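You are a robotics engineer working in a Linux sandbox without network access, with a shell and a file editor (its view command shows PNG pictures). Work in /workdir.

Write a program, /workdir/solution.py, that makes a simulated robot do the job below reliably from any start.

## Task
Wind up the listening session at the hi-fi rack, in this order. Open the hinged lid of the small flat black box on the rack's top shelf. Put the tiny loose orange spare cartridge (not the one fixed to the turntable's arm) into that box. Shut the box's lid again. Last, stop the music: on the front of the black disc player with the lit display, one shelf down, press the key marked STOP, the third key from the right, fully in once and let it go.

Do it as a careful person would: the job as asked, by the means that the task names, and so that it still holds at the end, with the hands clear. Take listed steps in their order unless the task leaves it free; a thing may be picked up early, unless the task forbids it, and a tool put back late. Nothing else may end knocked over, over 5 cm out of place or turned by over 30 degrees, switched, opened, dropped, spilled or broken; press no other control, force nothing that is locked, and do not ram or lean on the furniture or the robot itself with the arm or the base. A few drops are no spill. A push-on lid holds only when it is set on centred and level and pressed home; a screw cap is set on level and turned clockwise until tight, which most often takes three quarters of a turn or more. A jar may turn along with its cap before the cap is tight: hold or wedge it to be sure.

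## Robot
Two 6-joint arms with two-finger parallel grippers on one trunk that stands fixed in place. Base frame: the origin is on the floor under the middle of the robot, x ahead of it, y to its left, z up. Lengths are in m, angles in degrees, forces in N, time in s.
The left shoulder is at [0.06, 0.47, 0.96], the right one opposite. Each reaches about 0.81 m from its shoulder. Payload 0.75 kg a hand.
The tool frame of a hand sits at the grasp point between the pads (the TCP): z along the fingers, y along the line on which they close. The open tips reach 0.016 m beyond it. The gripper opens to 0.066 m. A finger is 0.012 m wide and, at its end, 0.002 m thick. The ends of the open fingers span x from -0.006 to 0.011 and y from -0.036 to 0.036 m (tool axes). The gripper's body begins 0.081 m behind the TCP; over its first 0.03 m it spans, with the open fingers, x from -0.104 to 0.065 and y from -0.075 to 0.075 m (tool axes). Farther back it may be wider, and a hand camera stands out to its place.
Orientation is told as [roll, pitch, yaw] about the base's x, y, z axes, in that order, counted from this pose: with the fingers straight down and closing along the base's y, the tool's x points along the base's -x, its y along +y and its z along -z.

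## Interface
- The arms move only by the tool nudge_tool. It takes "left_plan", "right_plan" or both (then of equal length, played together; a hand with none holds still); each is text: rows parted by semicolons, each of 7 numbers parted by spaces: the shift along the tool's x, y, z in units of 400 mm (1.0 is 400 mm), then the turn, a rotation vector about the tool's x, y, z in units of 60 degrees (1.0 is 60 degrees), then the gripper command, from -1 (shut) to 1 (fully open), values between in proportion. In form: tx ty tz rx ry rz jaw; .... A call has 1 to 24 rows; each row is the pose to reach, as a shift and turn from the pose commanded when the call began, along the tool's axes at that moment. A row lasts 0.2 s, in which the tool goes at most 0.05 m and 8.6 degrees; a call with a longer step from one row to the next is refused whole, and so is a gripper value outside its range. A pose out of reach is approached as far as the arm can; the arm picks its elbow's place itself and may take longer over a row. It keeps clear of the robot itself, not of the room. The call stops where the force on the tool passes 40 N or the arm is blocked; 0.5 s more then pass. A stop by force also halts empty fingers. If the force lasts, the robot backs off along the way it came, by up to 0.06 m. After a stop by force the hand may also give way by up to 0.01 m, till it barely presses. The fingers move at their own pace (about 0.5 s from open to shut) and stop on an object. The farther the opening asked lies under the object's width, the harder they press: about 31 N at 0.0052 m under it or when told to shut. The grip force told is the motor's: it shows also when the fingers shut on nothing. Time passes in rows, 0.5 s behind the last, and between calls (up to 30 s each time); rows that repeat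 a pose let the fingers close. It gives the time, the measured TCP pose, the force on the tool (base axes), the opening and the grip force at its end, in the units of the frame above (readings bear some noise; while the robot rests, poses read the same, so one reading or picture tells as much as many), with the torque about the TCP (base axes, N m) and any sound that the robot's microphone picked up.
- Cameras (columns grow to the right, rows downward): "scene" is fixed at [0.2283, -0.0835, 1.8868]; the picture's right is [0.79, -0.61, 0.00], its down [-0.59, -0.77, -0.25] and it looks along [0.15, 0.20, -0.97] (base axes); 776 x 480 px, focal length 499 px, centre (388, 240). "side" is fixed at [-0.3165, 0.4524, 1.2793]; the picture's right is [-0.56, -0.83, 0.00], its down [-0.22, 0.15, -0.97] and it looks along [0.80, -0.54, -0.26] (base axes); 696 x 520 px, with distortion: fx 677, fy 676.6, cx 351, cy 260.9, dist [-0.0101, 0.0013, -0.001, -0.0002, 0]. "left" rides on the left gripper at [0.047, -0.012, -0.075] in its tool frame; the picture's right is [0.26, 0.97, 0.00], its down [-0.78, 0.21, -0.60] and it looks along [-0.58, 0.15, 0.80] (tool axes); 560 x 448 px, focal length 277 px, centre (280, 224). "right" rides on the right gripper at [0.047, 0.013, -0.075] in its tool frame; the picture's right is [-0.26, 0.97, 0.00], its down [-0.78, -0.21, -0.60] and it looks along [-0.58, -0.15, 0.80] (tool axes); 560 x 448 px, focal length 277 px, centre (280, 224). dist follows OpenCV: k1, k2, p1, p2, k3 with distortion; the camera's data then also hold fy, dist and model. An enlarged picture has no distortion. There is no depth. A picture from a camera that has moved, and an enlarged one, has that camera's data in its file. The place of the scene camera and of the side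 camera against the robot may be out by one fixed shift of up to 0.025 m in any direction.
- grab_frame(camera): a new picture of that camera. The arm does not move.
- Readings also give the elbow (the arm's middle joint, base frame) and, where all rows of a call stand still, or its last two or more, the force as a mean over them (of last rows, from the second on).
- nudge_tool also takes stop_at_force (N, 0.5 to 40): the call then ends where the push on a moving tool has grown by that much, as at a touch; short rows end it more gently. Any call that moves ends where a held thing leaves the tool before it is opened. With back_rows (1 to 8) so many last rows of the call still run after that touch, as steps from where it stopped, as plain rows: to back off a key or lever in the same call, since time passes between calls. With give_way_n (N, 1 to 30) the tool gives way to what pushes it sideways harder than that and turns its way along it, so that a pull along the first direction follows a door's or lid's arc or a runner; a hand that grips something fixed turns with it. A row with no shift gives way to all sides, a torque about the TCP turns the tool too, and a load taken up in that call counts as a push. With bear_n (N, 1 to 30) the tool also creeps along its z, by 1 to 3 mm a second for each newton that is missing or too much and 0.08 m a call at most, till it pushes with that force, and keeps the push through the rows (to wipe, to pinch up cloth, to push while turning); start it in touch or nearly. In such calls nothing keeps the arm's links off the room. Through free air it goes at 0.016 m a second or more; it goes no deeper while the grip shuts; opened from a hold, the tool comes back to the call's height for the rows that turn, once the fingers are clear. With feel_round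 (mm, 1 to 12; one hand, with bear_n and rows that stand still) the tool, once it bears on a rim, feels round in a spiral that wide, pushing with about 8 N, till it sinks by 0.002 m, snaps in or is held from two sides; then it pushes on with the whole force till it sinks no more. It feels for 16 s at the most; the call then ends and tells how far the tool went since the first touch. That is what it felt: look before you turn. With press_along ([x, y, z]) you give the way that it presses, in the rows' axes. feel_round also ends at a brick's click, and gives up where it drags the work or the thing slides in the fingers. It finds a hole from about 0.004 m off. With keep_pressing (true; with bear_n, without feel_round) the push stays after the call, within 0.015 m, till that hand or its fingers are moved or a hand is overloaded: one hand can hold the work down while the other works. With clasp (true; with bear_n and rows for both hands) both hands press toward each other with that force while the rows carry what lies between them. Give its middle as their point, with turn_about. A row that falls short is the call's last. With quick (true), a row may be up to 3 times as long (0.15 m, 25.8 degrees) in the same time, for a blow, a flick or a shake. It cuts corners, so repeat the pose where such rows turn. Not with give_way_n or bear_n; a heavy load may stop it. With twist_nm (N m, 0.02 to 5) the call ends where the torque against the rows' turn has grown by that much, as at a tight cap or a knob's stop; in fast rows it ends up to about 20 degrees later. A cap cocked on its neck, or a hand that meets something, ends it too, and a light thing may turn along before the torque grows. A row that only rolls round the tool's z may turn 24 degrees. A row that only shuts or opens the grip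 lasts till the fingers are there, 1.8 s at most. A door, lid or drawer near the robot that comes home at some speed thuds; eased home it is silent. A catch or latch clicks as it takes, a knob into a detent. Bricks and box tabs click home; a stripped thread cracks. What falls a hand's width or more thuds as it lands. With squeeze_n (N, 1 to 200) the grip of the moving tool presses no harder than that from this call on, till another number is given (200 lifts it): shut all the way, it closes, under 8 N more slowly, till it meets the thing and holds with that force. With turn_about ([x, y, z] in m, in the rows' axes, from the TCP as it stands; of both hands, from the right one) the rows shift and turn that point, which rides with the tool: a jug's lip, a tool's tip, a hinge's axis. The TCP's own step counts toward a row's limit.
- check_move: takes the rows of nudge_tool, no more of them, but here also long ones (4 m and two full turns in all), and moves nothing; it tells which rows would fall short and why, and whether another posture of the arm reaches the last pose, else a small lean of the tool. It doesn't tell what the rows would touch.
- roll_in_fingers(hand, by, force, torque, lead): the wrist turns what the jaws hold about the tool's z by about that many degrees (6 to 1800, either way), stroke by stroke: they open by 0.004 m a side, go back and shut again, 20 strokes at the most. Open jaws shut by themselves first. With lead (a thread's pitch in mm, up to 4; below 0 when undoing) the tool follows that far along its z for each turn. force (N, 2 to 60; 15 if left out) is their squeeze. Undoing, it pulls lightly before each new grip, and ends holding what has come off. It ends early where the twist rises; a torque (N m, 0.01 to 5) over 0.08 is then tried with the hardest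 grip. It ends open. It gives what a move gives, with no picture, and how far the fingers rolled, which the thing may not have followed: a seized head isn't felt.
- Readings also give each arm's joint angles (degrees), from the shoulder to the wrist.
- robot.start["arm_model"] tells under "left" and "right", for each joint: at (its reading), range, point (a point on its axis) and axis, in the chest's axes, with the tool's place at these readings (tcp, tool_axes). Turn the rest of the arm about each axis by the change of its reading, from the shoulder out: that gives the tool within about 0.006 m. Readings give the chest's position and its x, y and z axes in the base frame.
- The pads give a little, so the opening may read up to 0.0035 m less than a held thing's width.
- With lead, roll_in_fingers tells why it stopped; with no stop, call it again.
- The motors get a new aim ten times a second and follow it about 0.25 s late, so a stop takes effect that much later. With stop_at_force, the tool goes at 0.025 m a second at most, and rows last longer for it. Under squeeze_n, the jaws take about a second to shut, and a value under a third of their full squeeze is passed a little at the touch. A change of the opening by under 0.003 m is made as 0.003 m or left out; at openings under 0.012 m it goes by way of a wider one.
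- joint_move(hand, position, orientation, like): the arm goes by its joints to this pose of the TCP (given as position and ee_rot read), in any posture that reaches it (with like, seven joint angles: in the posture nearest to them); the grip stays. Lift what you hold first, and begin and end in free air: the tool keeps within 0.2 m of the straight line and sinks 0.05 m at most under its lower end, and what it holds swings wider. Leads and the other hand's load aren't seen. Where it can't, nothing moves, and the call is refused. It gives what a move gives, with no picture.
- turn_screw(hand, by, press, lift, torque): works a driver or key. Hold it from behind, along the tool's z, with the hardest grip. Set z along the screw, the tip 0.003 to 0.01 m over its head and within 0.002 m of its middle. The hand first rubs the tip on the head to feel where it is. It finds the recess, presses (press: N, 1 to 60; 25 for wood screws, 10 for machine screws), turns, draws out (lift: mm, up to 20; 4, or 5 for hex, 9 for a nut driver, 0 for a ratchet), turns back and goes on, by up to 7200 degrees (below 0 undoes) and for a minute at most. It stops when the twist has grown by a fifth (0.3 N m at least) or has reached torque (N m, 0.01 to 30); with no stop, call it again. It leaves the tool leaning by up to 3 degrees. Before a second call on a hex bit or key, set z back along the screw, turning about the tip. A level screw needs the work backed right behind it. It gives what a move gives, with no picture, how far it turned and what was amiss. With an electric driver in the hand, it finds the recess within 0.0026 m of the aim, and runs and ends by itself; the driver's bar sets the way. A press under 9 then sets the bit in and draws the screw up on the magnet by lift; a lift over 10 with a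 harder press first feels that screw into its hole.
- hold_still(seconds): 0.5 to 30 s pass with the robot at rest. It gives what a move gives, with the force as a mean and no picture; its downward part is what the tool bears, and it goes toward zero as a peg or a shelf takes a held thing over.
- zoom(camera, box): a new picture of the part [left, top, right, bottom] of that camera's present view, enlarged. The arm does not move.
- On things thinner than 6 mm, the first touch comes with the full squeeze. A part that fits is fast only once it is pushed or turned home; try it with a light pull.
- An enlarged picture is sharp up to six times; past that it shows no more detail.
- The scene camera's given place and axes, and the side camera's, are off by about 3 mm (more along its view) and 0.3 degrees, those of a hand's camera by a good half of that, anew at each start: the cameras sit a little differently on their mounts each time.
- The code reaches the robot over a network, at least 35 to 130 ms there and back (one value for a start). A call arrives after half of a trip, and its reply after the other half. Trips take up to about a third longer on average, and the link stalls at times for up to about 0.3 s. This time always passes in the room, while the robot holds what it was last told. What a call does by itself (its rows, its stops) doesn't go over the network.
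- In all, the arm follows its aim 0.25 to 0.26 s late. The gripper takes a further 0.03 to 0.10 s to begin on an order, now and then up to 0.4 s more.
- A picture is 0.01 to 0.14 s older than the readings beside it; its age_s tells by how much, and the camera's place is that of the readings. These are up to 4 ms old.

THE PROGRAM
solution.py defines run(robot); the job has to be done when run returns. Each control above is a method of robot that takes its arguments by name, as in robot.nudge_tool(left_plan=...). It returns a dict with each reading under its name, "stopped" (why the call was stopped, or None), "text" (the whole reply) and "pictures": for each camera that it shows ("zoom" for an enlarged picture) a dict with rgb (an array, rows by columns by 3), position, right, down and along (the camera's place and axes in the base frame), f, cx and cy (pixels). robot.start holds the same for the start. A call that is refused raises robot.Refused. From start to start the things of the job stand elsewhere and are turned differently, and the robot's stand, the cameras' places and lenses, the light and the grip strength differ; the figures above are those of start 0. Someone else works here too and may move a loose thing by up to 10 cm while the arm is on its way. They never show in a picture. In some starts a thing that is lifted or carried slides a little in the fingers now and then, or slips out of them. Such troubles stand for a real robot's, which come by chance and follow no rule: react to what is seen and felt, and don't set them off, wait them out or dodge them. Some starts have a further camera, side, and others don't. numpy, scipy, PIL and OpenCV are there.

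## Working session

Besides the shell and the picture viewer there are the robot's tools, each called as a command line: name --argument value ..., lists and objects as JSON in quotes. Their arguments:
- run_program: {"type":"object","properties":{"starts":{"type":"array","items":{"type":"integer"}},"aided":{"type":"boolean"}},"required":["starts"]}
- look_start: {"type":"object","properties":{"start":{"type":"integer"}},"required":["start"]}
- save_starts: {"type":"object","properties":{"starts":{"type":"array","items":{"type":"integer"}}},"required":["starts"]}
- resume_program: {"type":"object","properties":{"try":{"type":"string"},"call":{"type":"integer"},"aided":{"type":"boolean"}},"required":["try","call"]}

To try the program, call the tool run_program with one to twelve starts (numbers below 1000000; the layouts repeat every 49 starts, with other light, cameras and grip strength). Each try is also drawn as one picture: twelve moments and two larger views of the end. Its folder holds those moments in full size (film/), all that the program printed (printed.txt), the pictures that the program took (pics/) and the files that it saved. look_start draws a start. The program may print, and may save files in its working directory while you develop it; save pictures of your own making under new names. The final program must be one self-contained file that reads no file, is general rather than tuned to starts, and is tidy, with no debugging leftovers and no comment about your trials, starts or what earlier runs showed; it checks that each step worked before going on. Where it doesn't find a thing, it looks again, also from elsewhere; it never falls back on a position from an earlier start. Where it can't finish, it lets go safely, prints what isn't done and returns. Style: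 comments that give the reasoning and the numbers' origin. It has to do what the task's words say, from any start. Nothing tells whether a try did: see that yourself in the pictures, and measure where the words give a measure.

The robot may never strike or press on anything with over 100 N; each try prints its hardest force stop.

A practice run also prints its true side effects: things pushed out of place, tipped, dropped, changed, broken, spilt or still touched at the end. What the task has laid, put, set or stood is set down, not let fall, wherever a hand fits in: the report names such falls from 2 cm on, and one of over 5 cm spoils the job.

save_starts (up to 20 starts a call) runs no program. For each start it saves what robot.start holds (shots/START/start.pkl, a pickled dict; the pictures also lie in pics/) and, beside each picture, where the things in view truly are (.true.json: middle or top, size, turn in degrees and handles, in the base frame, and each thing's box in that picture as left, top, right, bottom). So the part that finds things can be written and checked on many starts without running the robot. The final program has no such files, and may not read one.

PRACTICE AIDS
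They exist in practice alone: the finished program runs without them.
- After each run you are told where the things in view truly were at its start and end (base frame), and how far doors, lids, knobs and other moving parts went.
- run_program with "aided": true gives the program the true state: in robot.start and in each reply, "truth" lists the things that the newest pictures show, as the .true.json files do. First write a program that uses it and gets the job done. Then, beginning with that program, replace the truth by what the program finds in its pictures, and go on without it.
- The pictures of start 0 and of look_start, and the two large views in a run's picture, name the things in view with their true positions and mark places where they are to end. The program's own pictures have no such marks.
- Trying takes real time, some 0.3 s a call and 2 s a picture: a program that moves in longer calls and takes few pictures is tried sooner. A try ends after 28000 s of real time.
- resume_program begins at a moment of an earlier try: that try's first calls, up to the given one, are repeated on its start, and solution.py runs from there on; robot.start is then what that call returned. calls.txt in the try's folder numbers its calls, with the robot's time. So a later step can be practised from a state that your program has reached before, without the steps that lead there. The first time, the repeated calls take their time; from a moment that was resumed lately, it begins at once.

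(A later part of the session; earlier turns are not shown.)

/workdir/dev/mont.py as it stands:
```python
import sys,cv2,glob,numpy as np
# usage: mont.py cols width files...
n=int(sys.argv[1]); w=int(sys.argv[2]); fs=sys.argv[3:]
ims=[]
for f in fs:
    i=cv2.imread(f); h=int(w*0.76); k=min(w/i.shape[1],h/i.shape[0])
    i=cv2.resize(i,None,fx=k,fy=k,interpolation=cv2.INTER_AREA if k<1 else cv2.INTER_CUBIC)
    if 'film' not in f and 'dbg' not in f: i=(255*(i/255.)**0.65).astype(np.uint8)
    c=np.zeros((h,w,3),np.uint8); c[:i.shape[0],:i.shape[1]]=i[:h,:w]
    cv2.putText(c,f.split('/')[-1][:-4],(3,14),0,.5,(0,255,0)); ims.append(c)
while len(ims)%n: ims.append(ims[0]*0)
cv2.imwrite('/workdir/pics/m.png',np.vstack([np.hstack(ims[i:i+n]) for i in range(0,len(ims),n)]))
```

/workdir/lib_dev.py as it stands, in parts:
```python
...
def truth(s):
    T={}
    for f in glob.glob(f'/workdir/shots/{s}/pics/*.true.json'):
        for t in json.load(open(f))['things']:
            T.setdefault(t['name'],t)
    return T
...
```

run_program --starts '[4]' --aided true

```text
start 4: the program ran to its end; ended at 20 s after 16 calls; force stops 1, the hardest at 53 N; side effects: none; picture: runs/011_start4/film.png
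truly, at the start (base frame, m): stylus box lid middle [0.479, 0.195, 0.916], turned to -0.0 degrees (shut 0.0, open 105.0); spare cartridge middle [0.452, -0.159, 0.893], turned -14.0 degrees; stylus box middle [0.48, 0.195, 0.899], turned -90.0 degrees; disc player stop key middle [0.498, -0.208, 0.701], slid to -0.0 (shut 0.0, open 0.002); brass weight middle [0.515, 0.086, 0.986], turned -90.0 degrees; black turntable speed key middle [0.515, -0.221, 0.98], slid to -0.0 (shut 0.0, open 0.002); black turntable start key middle [0.515, -0.261, 0.98], slid to -0.0 (shut 0.0, open 0.002); turntable lid middle [0.671, -0.096, 1.028], turned to -0.0 degrees (shut 0.0, open 75.0); record middle [0.69, -0.046, 0.995], turned -90.0 degrees; black turntable platter middle [0.69, -0.046, 0.981], turned to -0.0 degrees (shut 0.0, open 360.0)
truly, at the end (base frame, m): stylus box lid middle [0.479, 0.195, 0.916], turned to -0.0 degrees (shut 0.0, open 105.0); spare cartridge middle [0.452, -0.159, 0.893], turned -14.0 degrees; stylus box middle [0.48, 0.195, 0.899], turned -90.0 degrees; disc player stop key middle [0.498, -0.208, 0.701], slid to -0.0 (shut 0.0, open 0.002); brass weight middle [0.515, 0.086, 0.986], turned -90.0 degrees; fir cone middle [0.54, -0.015, 0.791], turned -86.0 degrees; disc tray middle [0.591, 0.025, 0.726], slid to 0.0 (shut 0.0, open 0.15); black turntable speed key middle [0.515, -0.221, 0.98], slid to -0.0 (shut 0.0, open 0.002); black turntable start key middle [0.515, -0.261, 0.98], slid to -0.0 (shut 0.0, open 0.002); disc player open key middle [0.498, -0.08, 0.701], slid to -0.0 (shut 0.0, open 0.002); black turntable platter middle [0.69, -0.046, 0.981], turned to -0.0 degrees (shut 0.0, open 360.0); record middle [0.69, -0.046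, 0.995], turned -90.0 degrees; disc player play key middle [0.498, -0.13, 0.701], slid to -0.0 (shut 0.0, open 0.002); black turntable middle [0.677, -0.096, 0.952], turned -90.0 degrees; turntable lid middle [0.671, -0.096, 1.028], turned to -0.0 degrees (shut 0.0, open 75.0); fir cone middle [0.55, -0.19, 0.789], turned -88.0 degrees
truly, parts that move: stylus box lid turns from 0 (shut) to 105 (open) degrees: -0 at the start, -0 to -0 on the way, -0 at the end; disc player stop key slides from 0 (shut) to 2 (open) mm: -0 at the start, -0 to -0 on the way, -0 at the end; black turntable speed key slides from 0 (shut) to 2 (open) mm: -0 at the start, -0 to -0 on the way, -0 at the end; black turntable start key slides from 0 (shut) to 2 (open) mm: -0 at the start, -0 to -0 on the way, -0 at the end; turntable lid turns from 0 (shut) to 75 (open) degrees: -0 at the start, -0 to -0 on the way, -0 at the end; black turntable platter turns from 0 (shut) to 360 (open) degrees: -0 at the start, -0 to -0 on the way, -0 at the end; disc player power key slides from 0 (shut) to 2 (open) mm: -0 at the start, -0 to -0 on the way, -0 at the end; disc tray slides from 0 (shut) to 150 (open) mm: 0 at the start, 0 to 0 on the way, 0 at the end
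[[-0.  0.  1.]
 [ 1.  0.  0.]
 [-0.  1. -0.]]
see 0.81 hidden rot [3.4 1.5 1.4] tcp [ 9. 19.  2.] err 0.5
see 0.63 hidden rot [4.  4.1 2.1] tcp [ 7.1 20.2  9.3] err 1.0
see 0.00 hidden rot [3.5 4.2 3.1] tcp [11.  21.3  8.3] err 0.4
low p [0.381  0.1664 0.8959] err [-0.3 -2.7 -0.2] [-0.2 -0.1 -0. ] f [-4.7  6.3  8.9] q [  67.1   39.9  124.4 -117.    92.4   79.4] box [0.48, 0.195, 0.899] yaw -90.0 tilt 0 lid -0.0
in p [0.3917 0.1592 0.9015] err [-7.5 -9.   4. ] [ 0.7 -0.8 -1. ] f [-19.4   5.1   1.1] q [  65.6   39.7  122.9 -119.8   91.5   77.3] box [0.48, 0.195, 0.899] yaw -90.0 tilt 0 lid -0.0
0.01 box [0.48, 0.195, 0.899] yaw -90.0 tilt 0 lid -0.0
0.0151 box [0.48, 0.195, 0.899] yaw -90.0 tilt 0 lid -0.0
STOP stopped in row 1 (left hand): the force on the tool passed its limit at 53 N (the readings are from after the stop); the commanded pose is now the measured one
```

```bash
cd /workdir; python3 dev/mont.py 3 560 runs/011_start4/dbg* $(ls runs/011_start4/pics/*.png | grep -v 000_ | tail -4 | sed -n '1p;2p;4p')
```

```text
(no output)
```

View /workdir/pics/m.png

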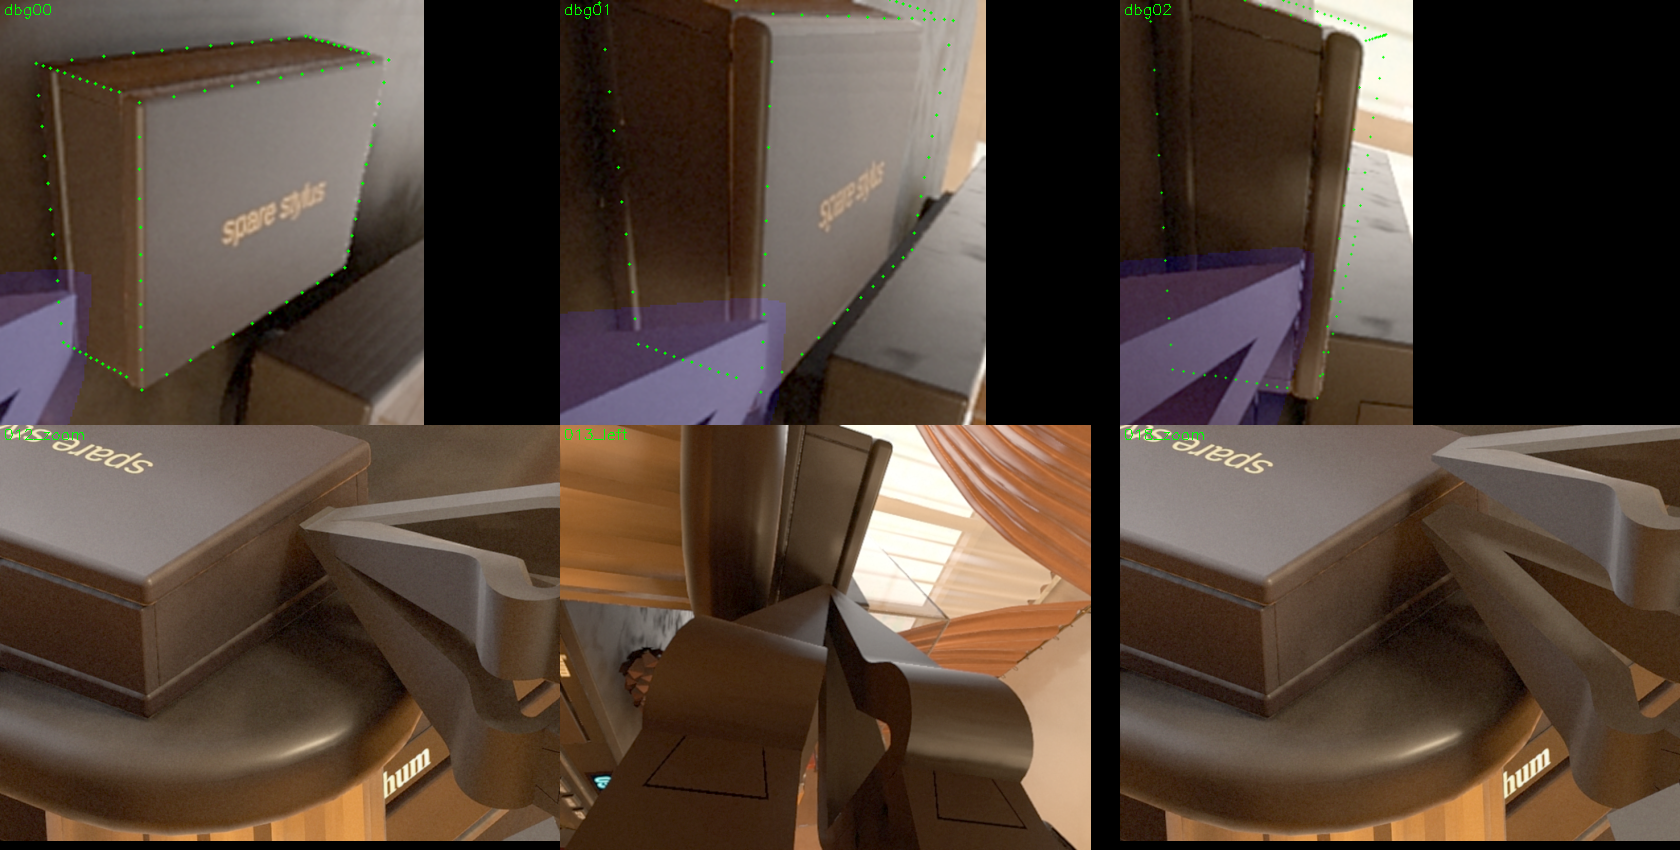

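```bash
cd /workdir; ls; ls dev runs; cat dev/base0.py
```

```text
dev
lib_dev.py
pics
runs
shots
solution.py
start0
dev:
an1.py
an2.py
an3.py
base0.py
e1.py
e2.py
e3.py
e4.py
e5.py
e6.py
e7.py
label.txt
label_hi.npy
mont.py
vis0.py

runs:
003_start0
004_start0
005_start4
006_start4
007_start4
008_start10
008_start16
008_start3
009_start2
010_start3
010_start4
011_start4
import numpy as np, cv2, pickle
from scipy.spatial.transform import Rotation as Rot
np.set_printoptions(precision=4,suppress=True,linewidth=160)
R_DOWN=np.diag([-1.,1.,-1.])
def rot_of(rpy): return Rot.from_euler('xyz',rpy,degrees=True).as_matrix()@R_DOWN
def rpy_of(R): return Rot.from_matrix(R@R_DOWN).as_euler('xyz',degrees=True)
def rv(R): return Rot.from_matrix(R).as_rotvec()
def Rv(v): return Rot.from_rotvec(v).as_matrix()
def aim(head,dip,roll=0):
    """fingers along heading (deg about z from +x), dipped below level; roll 0: camera under/behind"""
    return Rv([0,0,np.radians(head)])@Rv([0,np.radians(dip-90),0])@R_DOWN@Rv([0,0,np.radians(roll)])
LOG=[]
class Arm:
    def __init__(s,robot,side):
        s.robot=robot; s.side=side; s.read(robot.start); s.cp,s.cR=s.p.copy(),s.R.copy(); s.jaw=1.
    def read(s,o):
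        k=s.side+'_'
        s.o=o; s.p=np.array(o[k+'position']); s.R=rot_of(o[k+'ee_rot']); s.q=np.array(o[k+'joint angles']); s.f=np.array(o[k+'ft_force']); s.gap=o[k+'finger_gap']
    def path(s,pts,step=0.03,turn=8.,jaw=None,hold=0,**kw):
        if jaw is not None: s.jaw=jaw
        rows=[]; p0,R0=s.cp,s.cR
        for p,R in pts:
            p=np.array(p,float); R=R0 if R is None else R
            w=rv(R0.T@R); n=int(max(1,np.ceil(np.linalg.norm(p-p0)/step),np.ceil(np.degrees(np.linalg.norm(w))/turn)))
            rows+=[(p0+(p-p0)*i/n,R0@Rv(w*i/n)) for i in range(1,n+1)]
            p0,R0=p,R
        rows+=[rows[-1]]*hold
        for i in range(0,len(rows),24):
            ch=rows[i:i+24]
            txt='; '.join(' '.join('%.5f'%v for v in np.r_[s.cR.T@(p-s.cp)/0.4,np.degrees(rv(s.cR.T@R))/60,s.jaw]) for p,R in ch)
            o=s.robot.nudge_tool(**{s.side+'_plan':txt},**kw); s.read(o); s.cp,s.cR=ch[-1]
            LOG.append((s.side,s.cp.copy(),s.cR.copy(),{k:v for k,v in o.items() if k not in('pictures',)}))
            if o['stopped']:
                print('STOP',o['stopped']); s.cp,s.cR=s.p.copy(),s.R.copy()
                if not kw: dump(); raise SystemExit
                return o['stopped']
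    def go(s,p,R=None,**kw): return s.path([(p,R)],**kw)
    def show(s,tag=''):
        print(tag,'p',s.p,'err mm',((s.p-s.cp)*1000).round(1),'rot',np.degrees(rv(s.R@s.cR.T)).round(1),'f',s.f,'q',s.q,'gap',s.gap)
def tr(o,name):
    for t in o.get('truth',[]):
        if t['name']==name: return t
def state(o):
    b=tr(o,'stylus box'); l=tr(o,'stylus box lid')
    return 'box %s yaw %s tilt %s lid %s'%(b and b['centre'],b and b['yaw'],b and b['tilt'],l and l['now'])
def proj(p,X):
    d=np.atleast_2d(np.array(X,float))-p['position']; z=d@p['along']
    return np.stack([p['cx']+p['f']*(d@p['right'])/z, p['cy']+p['f']*(d@p['down'])/z],-1)
def zoom_at(robot,cam,X,r,p=None):
    p=p or robot.start['pictures'][cam]
    u,v=proj(p,X)[0]; h=r*p['f']/((np.array(X)-p['position'])@p['along']); H,W=p['rgb'].shape[:2]; k=H/W
    return robot.zoom(camera=cam,box=[int(max(0,u-h)),int(max(0,v-h*k)),int(min(W,u+h)),int(min(H,v+h*k))])
J=[0,1,3,4,5,6]
class Kin:
    def __init__(s,st,side):
        m=st['arm_model'][side]
        s.at=np.radians(m['at'])[J]; s.rng=np.radians(m['range'])[J]; s.pt=np.array(m['point'])[J]+st['chest position']
        s.ax=np.array(m['axis'])[J]; s.ax/=np.linalg.norm(s.ax,axis=1)[:,None]
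        s.tcp=np.array(m['tcp'])+st['chest position']; U,_,V=np.linalg.svd(np.array(m['tool_axes']).T); s.R0=U@V
    def fk(s,q,full=False):
        R=np.eye(3); t=np.zeros(3); P=[];A=[]
        for i in range(6):
            P.append(R@s.pt[i]+t); A.append(R@s.ax[i])
            Ri=Rv(s.ax[i]*(q[i]-s.at[i])); t=t+R@(s.pt[i]-Ri@s.pt[i]); R=R@Ri
        p=R@s.tcp+t
        if full:
            P=np.array(P);A=np.array(A); return p,R@s.R0,np.vstack([np.cross(A,p-P).T,A.T]),P
        return p,R@s.R0
    def ik(s,p,R,q):
        q=np.array(q,float)
        for _ in range(60):
            p1,R1,Jm,_=s.fk(q,True); e=np.r_[p-p1,rv(R@R1.T)]
            if np.abs(e).max()<1e-6: break
            d=Jm.T@np.linalg.solve(Jm@Jm.T+1e-6*np.eye(6),e); q=q+d*min(1,0.3/np.abs(d).max())
        return q
class CArm(Arm):
    """joint friction compensated"""
    def __init__(s,robot,side):
        Arm.__init__(s,robot,side); s.K=Kin(robot.start,side)
        s.mid=np.radians([0,-0.3,-0.08,0,0,0]); s.band=np.radians([0.1,0.8,0.48,0.12,0.15,0.3])
    def qm(s): return s.K.ik(s.p,s.R,np.radians(s.q)[J])
    def cpath(s,pts,step=0.03,turn=7.,hold=2,**kw):
        q=s.qm(); e=s.K.ik(s.cp,s.cR,q)-q; p0,R0=s.p,s.R; out=[]
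        for p,R in pts:
            p=np.array(p,float); R=R0 if R is None else R
            w=rv(R0.T@R); n=int(max(1,np.ceil(np.linalg.norm(p-p0)/step),np.ceil(np.degrees(np.linalg.norm(w))/turn)))
            for i in range(1,n+1):
                q1=s.K.ik(p0+(p-p0)*i/n,R0@Rv(w*i/n),q); d=q1-q; q=q1
                assert (q>s.K.rng[:,0]).all() and (q<s.K.rng[:,1]).all(), np.degrees(q)
                k=np.clip(np.abs(d)/np.radians(0.08),0,1)
                e=e+(s.mid+s.band*np.sign(d)-e)*k
                out.append(s.K.fk(q+e))
            p0,R0=p,R
        s.tp,s.tR=p0,R0
        return s.path(out,step=0.049,turn=8.5,hold=hold,**kw)
    def cgo(s,p,R=None,**kw): return s.cpath([(p,R)],**kw)
    def cshow(s,tag=''):
        print(tag,'p',s.p,'err',((s.p-s.tp)*1000).round(1),np.degrees(rv(s.R@s.tR.T)).round(1),'f',s.f,'q',s.q[J],state(s.o))

SHOTS=[]
def shot(robot,cam,tag=''):
    o=robot.grab_frame(camera=cam); SHOTS.append((tag,cam,o)); return o
def dump():
    pickle.dump(LOG,open('log.pkl','wb')); pickle.dump(SHOTS,open('shots.pkl','wb'))
```

```bash
cd /workdir; cat dev/vis0.py; cat dev/e7.py; cat lib_dev.py
```

```text
class Pic:
    def __init__(s,p):
        s.rgb=p['rgb']; s.c=np.array(p['position'],float); U,_,V=np.linalg.svd(np.array([p['right'],p['down'],p['along']],float).T); s.R=U@V
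        s.f=p['f']; s.pp=np.array([p['cx'],p['cy']]); s.log=np.log(s.rgb.astype(np.float32)+12.); s.free=np.ones(s.rgb.shape[:2],np.uint8)
    def px(s,X):
        d=(np.asarray(X,float)-s.c)@s.R
        return s.pp+s.f*d[...,:2]/np.maximum(d[...,2:],1e-3)
    def ray(s,uv):
        uv=np.asarray(uv,float); return np.concatenate([(uv-s.pp)/s.f,np.ones(uv.shape[:-1]+(1,))],-1)@s.R.T
    def on_plane(s,uv,z):
        d=s.ray(uv); return s.c+d*((z-s.c[2])/d[...,2:])
    def at(s,img,uv):
        m=(np.asarray(uv)-.5).astype(np.float32)
        return cv2.remap(img,m[...,0],m[...,1],cv2.INTER_LINEAR,borderMode=cv2.BORDER_REPLICATE)
    def seen(s,uv):
        m=np.clip(np.floor(uv),-1,[s.free.shape[1],s.free.shape[0]]).astype(int)+1
        return np.pad(s.free,1)[m[...,1],m[...,0]]>0
    def mask_fingers(s,p,R,gap,grow=4):
        for sg in(-1,1):
            X=FINGER*[1,sg,1]+[0,sg*gap/2,0]
            cv2.fillConvexPoly(s.free,cv2.convexHull(np.clip(s.px(X@R.T+p),-5000,5000).astype(np.int32)),0)
        s.free=cv2.erode(s.free,np.ones((2*grow+1,)*2,np.uint8))
FINGER=np.array([[-.005,0,.016],[.008,0,.016],[-.005,.003,.016],[.008,.003,.016],[-.037,0,-.05],[.021,0,-.045],[-.037,.026,-.05],[.021,.026,-.045],[-.03,0,-.066],[.014,0,-.066],[.014,.028,-.066],[-.03,.028,-.066]])
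def bitmap(text): return np.array([np.unpackbits(np.frombuffer(bytes.fromhex(r),np.uint8)) for r in text.split()],np.float32)
LABEL=bitmap('000000000000000000000000000000 000000000000000000000000000000 00000000000000000000000c000000 00000000000000000000000c000000 0000000000000000000c000c000000 0000000100000000000c000c000000 07f1ff0fe1f8fc007f3fc0ec60c3f0 0e39e39c71f9c700e39ce0cc60c638 0c01c19c31c18300c19c60cc60ce18 0e01c18031c38300e01c718c60ce00 0f81c183f1838300781c318c60c780 03f1c18ff183ff803f1c318c60c3f0 0079c19c31830000079c1b0c60c078 0019c19831838000019c1b0c60c018 0819c19831838000c19c1f0c61c018 0c19e3987981c700c19c0e0c61ce18 0ff1ff1fddc0fe007f0f0e0c7fc7f8 01c1cc071c8038001e060c041c03e0 0001c0000000000000000c00000000 0001c0000000000000001c00000000 0001c0000000000000007800000000 0001c0000000000000007000000000 000000000000000000000000000000 000000000000000000000000000000')
def Rz(a): return Rv([0,0,a])
def patch(pic,img,R,t,w,h,res):
    U,V=np.meshgrid((np.arange(w)-(w-1)/2)*res,-(np.arange(h)-(h-1)/2)*res)
    uv=pic.px(t+U[...,None]*R[:,0]+V[...,None]*R[:,1])
    return pic.at(img,uv),pic.seen(uv)
def blur(a,s): return cv2.GaussianBlur(a,(0,0),s)
def find_label(pic,centre,radius,R0=np.eye(3)):
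    """returns score, pixel positions of 4 label points"""
    g=pic.log[...,:2].mean(-1); res=0.001; n=int(2*radius/res)+80
    top,ok=patch(pic,g,R0,centre,n,n,res); top=blur(top,1.0)
    top=np.where(ok,top-cv2.morphologyEx(top,cv2.MORPH_OPEN,np.ones((15,15),np.uint8)),0).astype(np.float32)
    T=blur(cv2.resize(np.pad(LABEL,((72,72),(24,24))),None,fx=.5,fy=.5,interpolation=cv2.INTER_AREA),1.3)
    best=[]
    for a in range(0,360,6):
        t=cv2.warpAffine(T,cv2.getRotationMatrix2D((41.5,41.5),a,1),(84,84))
        m=cv2.warpAffine(np.pad(np.ones((32,76),np.float32),((26,26),(4,4))),cv2.getRotationMatrix2D((41.5,41.5),a,1),(84,84))
        t=(t-(t*m).sum()/m.sum())*m
        s1=cv2.matchTemplate(top,m,cv2.TM_CCORR); s2=cv2.matchTemplate(top*top,m,cv2.TM_CCORR)
        r=cv2.matchTemplate(top,t,cv2.TM_CCORR)/np.sqrt((np.maximum(s2-s1*s1/m.sum(),0)+m.sum()*0.01**2)*(t*t).sum())
        _,v,_,(x,y)=cv2.minMaxLoc(r); best.append((v,a,(x+41.5-(n-1)/2)*res,-(y+41.5-(n-1)/2)*res))
    best.sort(reverse=True); tried=[]; out=(0,None)
    for v,a,x,y in best:
        if any(abs((a-b+180)%360-180)<20 and np.hypot(x-p,y-q)<.02 for b,p,q in tried): continue
        for b in(a,a+180):
            tried.append((b,x,y)); r=fit_label(pic,R0@Rz(np.radians(b)),centre+R0@[x,y,0])
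            if r[0]>out[0]: out=r
        if len(tried)>=6 or out[0]>.8: break
    return out
LABEL_PTS=np.array([[-.024,-.003,.034],[.024,-.003,.034],[.024,.003,.034],[-.024,.003,.034]])
def fit_label(pic,R,t):
    g=pic.log[...,:2].mean(-1); res=.0005
    img,ok=patch(pic,g,R,t,200,80,res); T=np.pad(LABEL,10)
    soft=max(0.8,0.6*np.linalg.norm(t-pic.c)/pic.f/res); out=(0,None)
    for k in(1,.9,1.1):
        W=np.array([[k,0,99.5-69.5*k],[0,k,39.5-21.5*k]],np.float32)
        try:
            for s in(3,1.5,.5):
                v,W=cv2.findTransformECC(blur(T,np.hypot(s,soft)),blur(img,s),W,cv2.MOTION_AFFINE,(3,40,1e-4),ok.astype(np.uint8),1)
        except cv2.error: continue
        if v>out[0] and .5<np.linalg.det(W[:,:2])<1.8:
            q=np.c_[69.5+LABEL_PTS[:,0]/res,21.5-LABEL_PTS[:,1]/res,np.ones(4)]@W.T
            out=(v,pic.px(t+np.outer((q[:,0]-99.5)*res,R[:,0])-np.outer((q[:,1]-39.5)*res,R[:,1])))
        if out[0]>.85: break
    return out
def cuboid_edges(lo,hi,eye,bevel=0.0005):
    """edges of a cuboid that border a face turned to the eye"""
    lo=np.array(lo)+bevel; hi=np.array(hi)-bevel; out=[]
    for ax in range(3):
        b,c=(ax+1)%3,(ax+2)%3
        for i in(0,1):
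            for j in(0,1):
                vis=[eye[b]>hi[b] if i else eye[b]<lo[b], eye[c]>hi[c] if j else eye[c]<lo[c]]
                if any(vis):
                    p=lo.copy(); p[b]=(lo,hi)[i][b]; p[c]=(lo,hi)[j][c]; q=p.copy(); q[ax]=hi[ax]; out.append((p,q,ax,i,j,all(vis)))
    return out
def box_edges(eye):
    out=[]
    for p,q,ax,i,j,inner in cuboid_edges((-.06,-.037,0),(.06,.037,.034),eye):
        p=p.copy();q=q.copy()
        if ax==2: q[2]=.026
        elif p[2]>.02:
            for e in(p,q):
                if e[0]<0: e[0]-=.002
        out.append((p,q))
    return out
def edge_offsets(pic,A,B,reach):
    """best straight edge near the image segment A-B: points, normal, strength"""
    L=np.linalg.norm(B-A); 
    if L<12 or L>3000: return None
    d=(B-A)/L; n=np.array([-d[1],d[0]]); s=np.linspace(.06,.94,int(np.clip(L/1.5,10,120))); P=A+np.outer(s,B-A)
    ok=pic.seen(P)&pic.seen(P+n*min(reach,4))&pic.seen(P-n*min(reach,4))
    if ok.sum()<8: return None
    s=s[ok];P=P[ok]; st=max(.5,reach/14); m=int(np.ceil(reach/st)); off=np.arange(-m,m+1)*st; w=max(1.,st*1.2)
    G=lambda o:pic.at(pic.log,P[:,None]+(off+o)[None,:,None]*n)
    D=(G(w*.6)+G(w*1.4)-G(-w*.6)-G(-w*1.4))/2
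    D=np.concatenate([D.mean(-1,keepdims=True),2*(D[...,:1]-D[...,1:2]),D[...,1:2]-D[...,2:]],-1)
    D=cv2.blur(D,(1,7)); E=np.sqrt(np.linalg.norm(D,axis=-1))
    k=(s-s[0])/(s[-1]-s[0]); i0,i1=np.meshgrid(np.arange(2*m+1),np.arange(2*m+1),indexing='ij')
    S=cv2.remap(E,(i0.reshape(-1,1)*(1-k)+i1.reshape(-1,1)*k).astype(np.float32),np.tile(np.arange(len(s),dtype=np.float32),(i0.size,1)),cv2.INTER_LINEAR).mean(1).reshape(i0.shape)
    Sw=S*(1-.2*((i0-m)**2+(i1-m)**2)/(2*m*m))
    a,b=np.unravel_index(Sw.argmax(),S.shape); near=(abs(i0-a)<=1)&(abs(i1-b)<=1); ww=np.maximum(S-S[a,b]*.85,0)*near
    o0,o1=((ww*i0).sum()/ww.sum()-m)*st,((ww*i1).sum()/ww.sum()-m)*st
    return s[[0,-1]],np.array([P[0]+o0*n,P[-1]+o1*n]),n,S[a,b]/np.median(S),np.linalg.norm(P[-1]-P[0])
def solve_pose(pic,R,t,points,lines,prior,sig_r,sig_t):
    from scipy.optimize import least_squares
    R0,t0=prior
    def res(x):
        Rn=Rv(x[:3])@R; tn=t+x[3:]; r=[]
        for X,uv,w in points: r.append(((pic.px(X@Rn.T+tn)-uv)*w).ravel())
        for X,uv,n,w in lines:
            e=(pic.px(X@Rn.T+tn)-uv)@n*w; r.append(e/np.sqrt(np.sqrt(1+(e*e).mean()/2)))
        r.append(rv(Rn@R0.T)/sig_r); r.append((tn-t0)/sig_t)
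        return np.concatenate(r)
    o=least_squares(res,np.zeros(6),x_scale=[.01]*3+[.001]*3,method='lm')
    return Rv(o.x[:3])@R,t+o.x[3:]
def fit_box(pic,R,t,label,sig_r=np.radians([4,4,10]),sig_t=.02,reaches=(.005,.003,.0015,.001),dbg=None):
    prior=(R,t); pts=[] if label is None else [(LABEL_PTS,label,1.2)]
    if pts: R,t=solve_pose(pic,R,t,pts,[],prior,sig_r,sig_t)
    for reach in reaches:
        lines=[]
        for p,q in box_edges(R.T@(pic.c-t)):
            X=np.array([p,q])@R.T+t; depth=(X.mean(0)-pic.c)@pic.R[:,2]; mm=pic.f/depth*.001
            e=edge_offsets(pic,*pic.px(X),max(2,reach*1000*mm))
            if e is None: continue
            s,uv,n,k,L=e; lines.append((p+np.outer(s,q-p),uv,n,min(1,L/60)**.5/max(.7,.5*mm)))
        R,t=solve_pose(pic,R,t,pts,lines,prior,sig_r,sig_t)
    err=[np.abs((pic.px(X@R.T+t)-uv)@n).max() for X,uv,n,w in lines]
    return R,t,err
def draw_box(pic,R,t,path,k=2):
    im=cv2.resize((255*(pic.rgb[...,::-1]/255.)**.6).astype(np.uint8),None,fx=k,fy=k,interpolation=cv2.INTER_CUBIC)
    im[cv2.resize(pic.free,None,fx=k,fy=k,interpolation=cv2.INTER_NEAREST)==0,0]+=40
    uv=[]
    for p,q in box_edges(R.T@(pic.c-t)):
        P=pic.px(np.linspace(p,q,12)@R.T+t)*k; uv.append(P)
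        for a in P: cv2.circle(im,tuple(np.clip(a-.5,-9999,9999).round().astype(int).tolist()),1,(0,255,0),-1)
    uv=np.concatenate(uv); lo=np.maximum(uv.min(0)-30,0).astype(int); hi=(uv.max(0)+30).astype(int)
    cv2.imwrite(path,im[lo[1]:hi[1],lo[0]:hi[0]])
NDBG=[0]
def hand_pic(robot,A):
    o=shot(robot,A.side); pic=Pic(o['pictures'][A.side]); pic.mask_fingers(A.p,A.R,A.gap); return pic,o
def see_box(robot,A,prev=None,label=True):
    pic,o=hand_pic(robot,A); lab=None; sc=0
    if prev is None:
        b=tr(o,'stylus box'); R,t=Rz(np.radians(b['yaw']+90)),np.array(b['centre'])-[0,0,.013]
        sc,lab=find_label(pic,t+[0,0,.034],.08); P=pic.on_plane(lab,.92); d=P[1]+P[2]-P[0]-P[3]
        R,t,err=fit_box(pic,Rz(np.arctan2(d[1],d[0])),P.mean(0)-[0,0,.034],lab)
    else:
        R,t=prev
        if label:
            sc,lab=find_label(pic,t+R[:,2]*.034,.04,R)
            if sc<.75: lab=None
        R,t,err=fit_box(pic,R,t,lab,sig_r=np.radians([2,2,4]),sig_t=.008)
    b=tr(o,'stylus box'); t0=np.array(b['centre'])-[0,0,.013]; R0=Rz(np.radians(b['yaw']+90)); E=R0@R.T
    print('see %.2f'%sc,'hidden rot',np.degrees(rv(E)).round(1),'tcp',((t0+E@(A.p-t)-A.p)*1000).round(1),'err %.1f'%np.mean(err))
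    draw_box(pic,R,t,'dbg%02d.png'%NDBG[0],2); NDBG[0]+=1
    return R,t
def run(robot):
    L=CArm(robot,'left'); b=np.array(tr(robot.start,'stylus box')['centre']); b[2]=0.886
    B=(np.eye(3),b)
    def to(X,R,tip,**kw):
        Rw=B[0]@R; L.cgo(B[1]+B[0]@X-Rw@tip,Rw,**kw)
    low=np.array([0.002,-0.033,0.016]); mid=np.array([0.002,0,0.016])
    print(aim(0,0,90))
    to([-0.11,0,0.10],aim(-10,30,90),mid,jaw=1); B=see_box(robot,L)
    to([-0.09,0,0.075],aim(-5,10,90),mid); B=see_box(robot,L,B)
    R=aim(0,-5,90)
    to([-0.08,0,0.06],R,mid); B=see_box(robot,L,B)
    to([-0.08,0,0.045],R,mid,jaw=-1,hold=4)
    to([-0.075,0,0.020],R,mid); L.cshow('low')
    to([-0.057,0,0.020],R,mid,step=0.003); L.cshow('in')
    h=b+[-0.06,0,0.02]; zoom_at(robot,'side',h,0.06); shot(robot,'left')
    for g,dz,dx in ((0.013,0.0,0.0),(0.019,0.001,0.001),(0.026,0.003,0.002),(0.034,0.006,0.003)):
        to([-0.057+dx,0,0.020+dz],R,mid,step=0.003,jaw=g/0.033-1); print(L.gap,state(L.o)); zoom_at(robot,'side',h,0.06)
    dump()
import json, pickle, glob, numpy as np
def truth(s):
    T={}
    for f in glob.glob(f'/workdir/shots/{s}/pics/*.true.json'):
        for t in json.load(open(f))['things']:
            T.setdefault(t['name'],t)
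    return T
def start(s): return pickle.load(open(f'/workdir/shots/{s}/start.pkl','rb'))
def proj(p,X):
    d=np.atleast_2d(np.array(X,float))-p['position']; z=d@p['along']
    return np.stack([p['cx']+p['f']*(d@p['right'])/z, p['cy']+p['f']*(d@p['down'])/z],-1)
def back(p,uv,z=None,axis=2):
    uv=np.atleast_2d(np.array(uv,float))
    d=np.outer((uv[:,0]-p['cx'])/p['f'],p['right'])+np.outer((uv[:,1]-p['cy'])/p['f'],p['down'])+np.array(p['along'])
    t=(z-p['position'][axis])/d[:,axis]
    return np.array(p['position'])+d*t[:,None]
def corners(t):
    a=np.radians(t['yaw']); R=np.array([[np.cos(a),-np.sin(a),0],[np.sin(a),np.cos(a),0],[0,0,1]])
    s=np.array([[i,j,k] for i in(-.5,.5) for j in (-.5,.5) for k in (-.5,.5)])*t['size']
    return s@R.T+t['centre']
def loadpic(path):
    import cv2
    p={k:(np.array(v) if isinstance(v,list) else v) for k,v in json.load(open(path.replace('.png','.json'))).items()}
    p['rgb']=cv2.imread(path)[...,::-1].copy(); return p
```

View /workdir/start0/pics/000_scene.png

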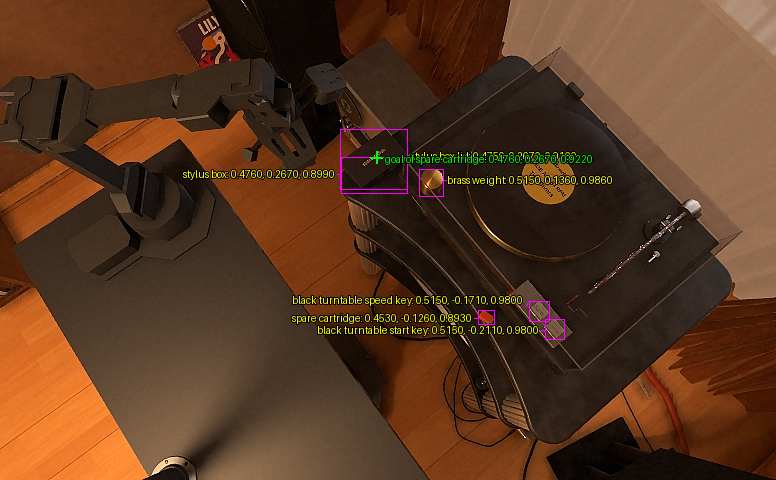

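View /workdir/start0/pics/000_side.png

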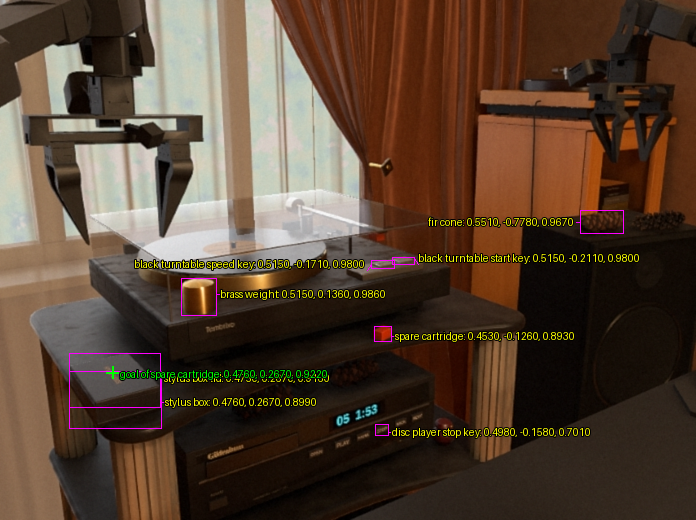

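```bash
cd /workdir; python3 -c "
from lib_dev import *
T=truth(0)
for k,v in T.items(): print(v)
print()
for s in range(30):
    T=truth(s)
    b=T.get('stylus box'); c=[v for k,v in T.items() if 'cartridge' in k]; st=[v for k,v in T.items() if 'stop' in k.lower()]
    print(s,b and (b['centre'],b['yaw']),[(x['centre'],x['yaw']) for x in c],[x.get('centre',x.get('handle')) for x in st])
"
```

```text
{'name': 'stylus box lid', 'centre': [0.475, 0.267, 0.916], 'handles': [[0.414, 0.267, 0.916]], 'moves': 'turns', 'axis': [-0.01, 1.0, 0.0], 'pivot': [0.536, 0.267, 0.912], 'now': -0.0, 'shut_open': [0.0, 105.0], 'box': [69, 353, 160, 407]}
{'name': 'spare cartridge', 'centre': [0.453, -0.126, 0.893], 'size': [0.016, 0.028, 0.015], 'yaw': -163.0, 'tilt': 0, 'foot_top_z': [0.886, 0.901], 'box': [374, 326, 391, 341]}
{'name': 'stylus box', 'centre': [0.476, 0.267, 0.899], 'size': [0.074, 0.12, 0.026], 'yaw': -90.0, 'tilt': 0, 'foot_top_z': [0.886, 0.912], 'box': [69, 371, 161, 428]}
{'name': 'disc player stop key', 'centre': [0.498, -0.158, 0.701], 'handles': [[0.496, -0.158, 0.701]], 'moves': 'slides', 'axis': [1.0, 0.0, 0.0], 'now': -0.0, 'shut_open': [0.0, 0.002], 'box': [375, 424, 388, 435]}
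{'name': 'brass weight', 'centre': [0.515, 0.136, 0.986], 'size': [0.043, 0.043, 0.04], 'yaw': -90.0, 'tilt': 0, 'foot_top_z': [0.966, 1.006], 'box': [181, 278, 216, 315]}
{'name': 'black turntable start key', 'centre': [0.515, -0.211, 0.98], 'handles': [[0.515, -0.211, 0.982]], 'moves': 'slides', 'axis': [0.0, 0.0, -1.0], 'now': -0.0, 'shut_open': [0.0, 0.002], 'box': [392, 257, 414, 264]}
{'name': 'black turntable speed key', 'centre': [0.515, -0.171, 0.98], 'handles': [[0.515, -0.171, 0.982]], 'moves': 'slides', 'axis': [0.0, 0.0, -1.0], 'now': -0.0, 'shut_open': [0.0, 0.002], 'box': [371, 260, 394, 268]}
{'name': 'fir cone', 'centre': [0.551, -0.778, 0.967], 'size': [0.115, 0.047, 0.047], 'yaw': -96.0, 'tilt': 0, 'foot_top_z': [0.944, 0.991], 'box': [580, 210, 623, 233]}

0 ([0.476, 0.267, 0.899], -90.0) [([0.453, -0.126, 0.893], -163.0)] [[0.498, -0.158, 0.701]]
1 ([0.538, 0.215, 0.899], -85.0) [([0.449, -0.179, 0.893], 110.0)] [[0.498, -0.208, 0.701]]
2 ([0.391, 0.167, 0.899], 85.0) [([0.357, -0.18, 0.893], -90.0)] [[0.398, -0.258, 0.701]]
3 ([0.48, 0.295, 0.899], -90.0) [([0.452, -0.075, 0.893], 14.0)] [[0.498, -0.108, 0.701]]
4 ([0.48, 0.195, 0.899], -90.0) [([0.452, -0.159, 0.893], -14.0)] [[0.498, -0.208, 0.701]]
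5 ([0.389, 0.315, 0.899], -83.0) [([0.307, -0.03, 0.893], -90.0)] [[0.348, -0.108, 0.701]]
6 ([0.502, 0.306, 0.899], -77.0) [([0.503, -0.066, 0.893], 1.0)] [[0.548, -0.108, 0.701]]
7 ([0.411, 0.159, 0.899], -103.0) [([0.357, -0.18, 0.893], -90.0)] [[0.398, -0.258, 0.701]]
8 ([0.48, 0.245, 0.899], -90.0) [([0.453, -0.16, 0.893], -21.0)] [[0.498, -0.158, 0.701]]
9 ([0.445, 0.219, 0.899], 94.0) [([0.407, -0.13, 0.893], -90.0)] [[0.448, -0.208, 0.701]]
10 ([0.48, 0.245, 0.899], -90.0) [([0.454, -0.095, 0.893], 169.0)] [[0.498, -0.158, 0.701]]
11 ([0.547, 0.251, 0.899], -96.0) [([0.454, -0.118, 0.893], -174.0)] [[0.498, -0.158, 0.701]]
12 ([0.502, 0.258, 0.899], -86.0) [([0.451, -0.172, 0.893], 161.0)] [[0.498, -0.158, 0.701]]
13 ([0.43, 0.195, 0.899], -90.0) [([0.402, -0.083, 0.893], -7.0)] [[0.448, -0.208, 0.701]]
14 ([0.491, 0.259, 0.899], -97.0) [([0.457, -0.08, 0.893], -90.0)] [[0.498, -0.158, 0.701]]
15 ([0.493, 0.304, 0.899], -85.0) [([0.451, 0.069, 0.893], 94.0)] [[0.498, -0.108, 0.701]]
16 ([0.53, 0.295, 0.899], -90.0) [([0.501, 0.048, 0.893], 1.0)] [[0.548, -0.108, 0.701]]
17 ([0.511, 0.306, 0.899], -96.0) [([0.452, 0.004, 0.893], -175.0)] [[0.498, -0.108, 0.701]]
18 ([0.33, 0.195, 0.899], -90.0) [([0.304, -0.178, 0.893], -159.0)] [[0.348, -0.208, 0.701]]
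19 ([0.43, 0.245, 0.899], -90.0) [([0.402, -0.073, 0.893], 176.0)] [[0.448, -0.158, 0.701]]
20 ([0.431, 0.35, 0.899], 83.0) [([0.354, -0.031, 0.893], -168.0)] [[0.398, -0.058, 0.701]]
21 ([0.33, 0.195, 0.899], -90.0) [([0.304, -0.172, 0.893], -166.0)] []
22 ([0.568, 0.263, 0.899], 98.0) [([0.506, 0.036, 0.893], -5.0)] [[0.548, -0.158, 0.701]]
23 ([0.422, 0.202, 0.899], 96.0) [([0.407, -0.13, 0.893], -90.0)] [[0.448, -0.208, 0.701]]
24 ([0.43, 0.095, 0.899], -90.0) [([0.406, -0.305, 0.893], -2.0)] [[0.448, -0.308, 0.701]]
25 ([0.53, 0.195, 0.899], -90.0) [([0.504, -0.124, 0.893], 179.0)] [[0.548, -0.208, 0.701]]
26 ([0.43, 0.295, 0.899], -90.0) [([0.403, -0.116, 0.893], 164.0)] [[0.448, -0.108, 0.701]]
27 ([0.532, 0.257, 0.899], 101.0) [([0.507, -0.08, 0.893], -90.0)] [[0.548, -0.158, 0.701]]
28 ([0.47, 0.201, 0.899], -91.0) [([0.457, -0.13, 0.893], -90.0)] [[0.498, -0.208, 0.701]]
29 ([0.53, 0.195, 0.899], -90.0) [([0.5, -0.23, 0.893], -12.0)] [[0.548, -0.208, 0.701]]
```

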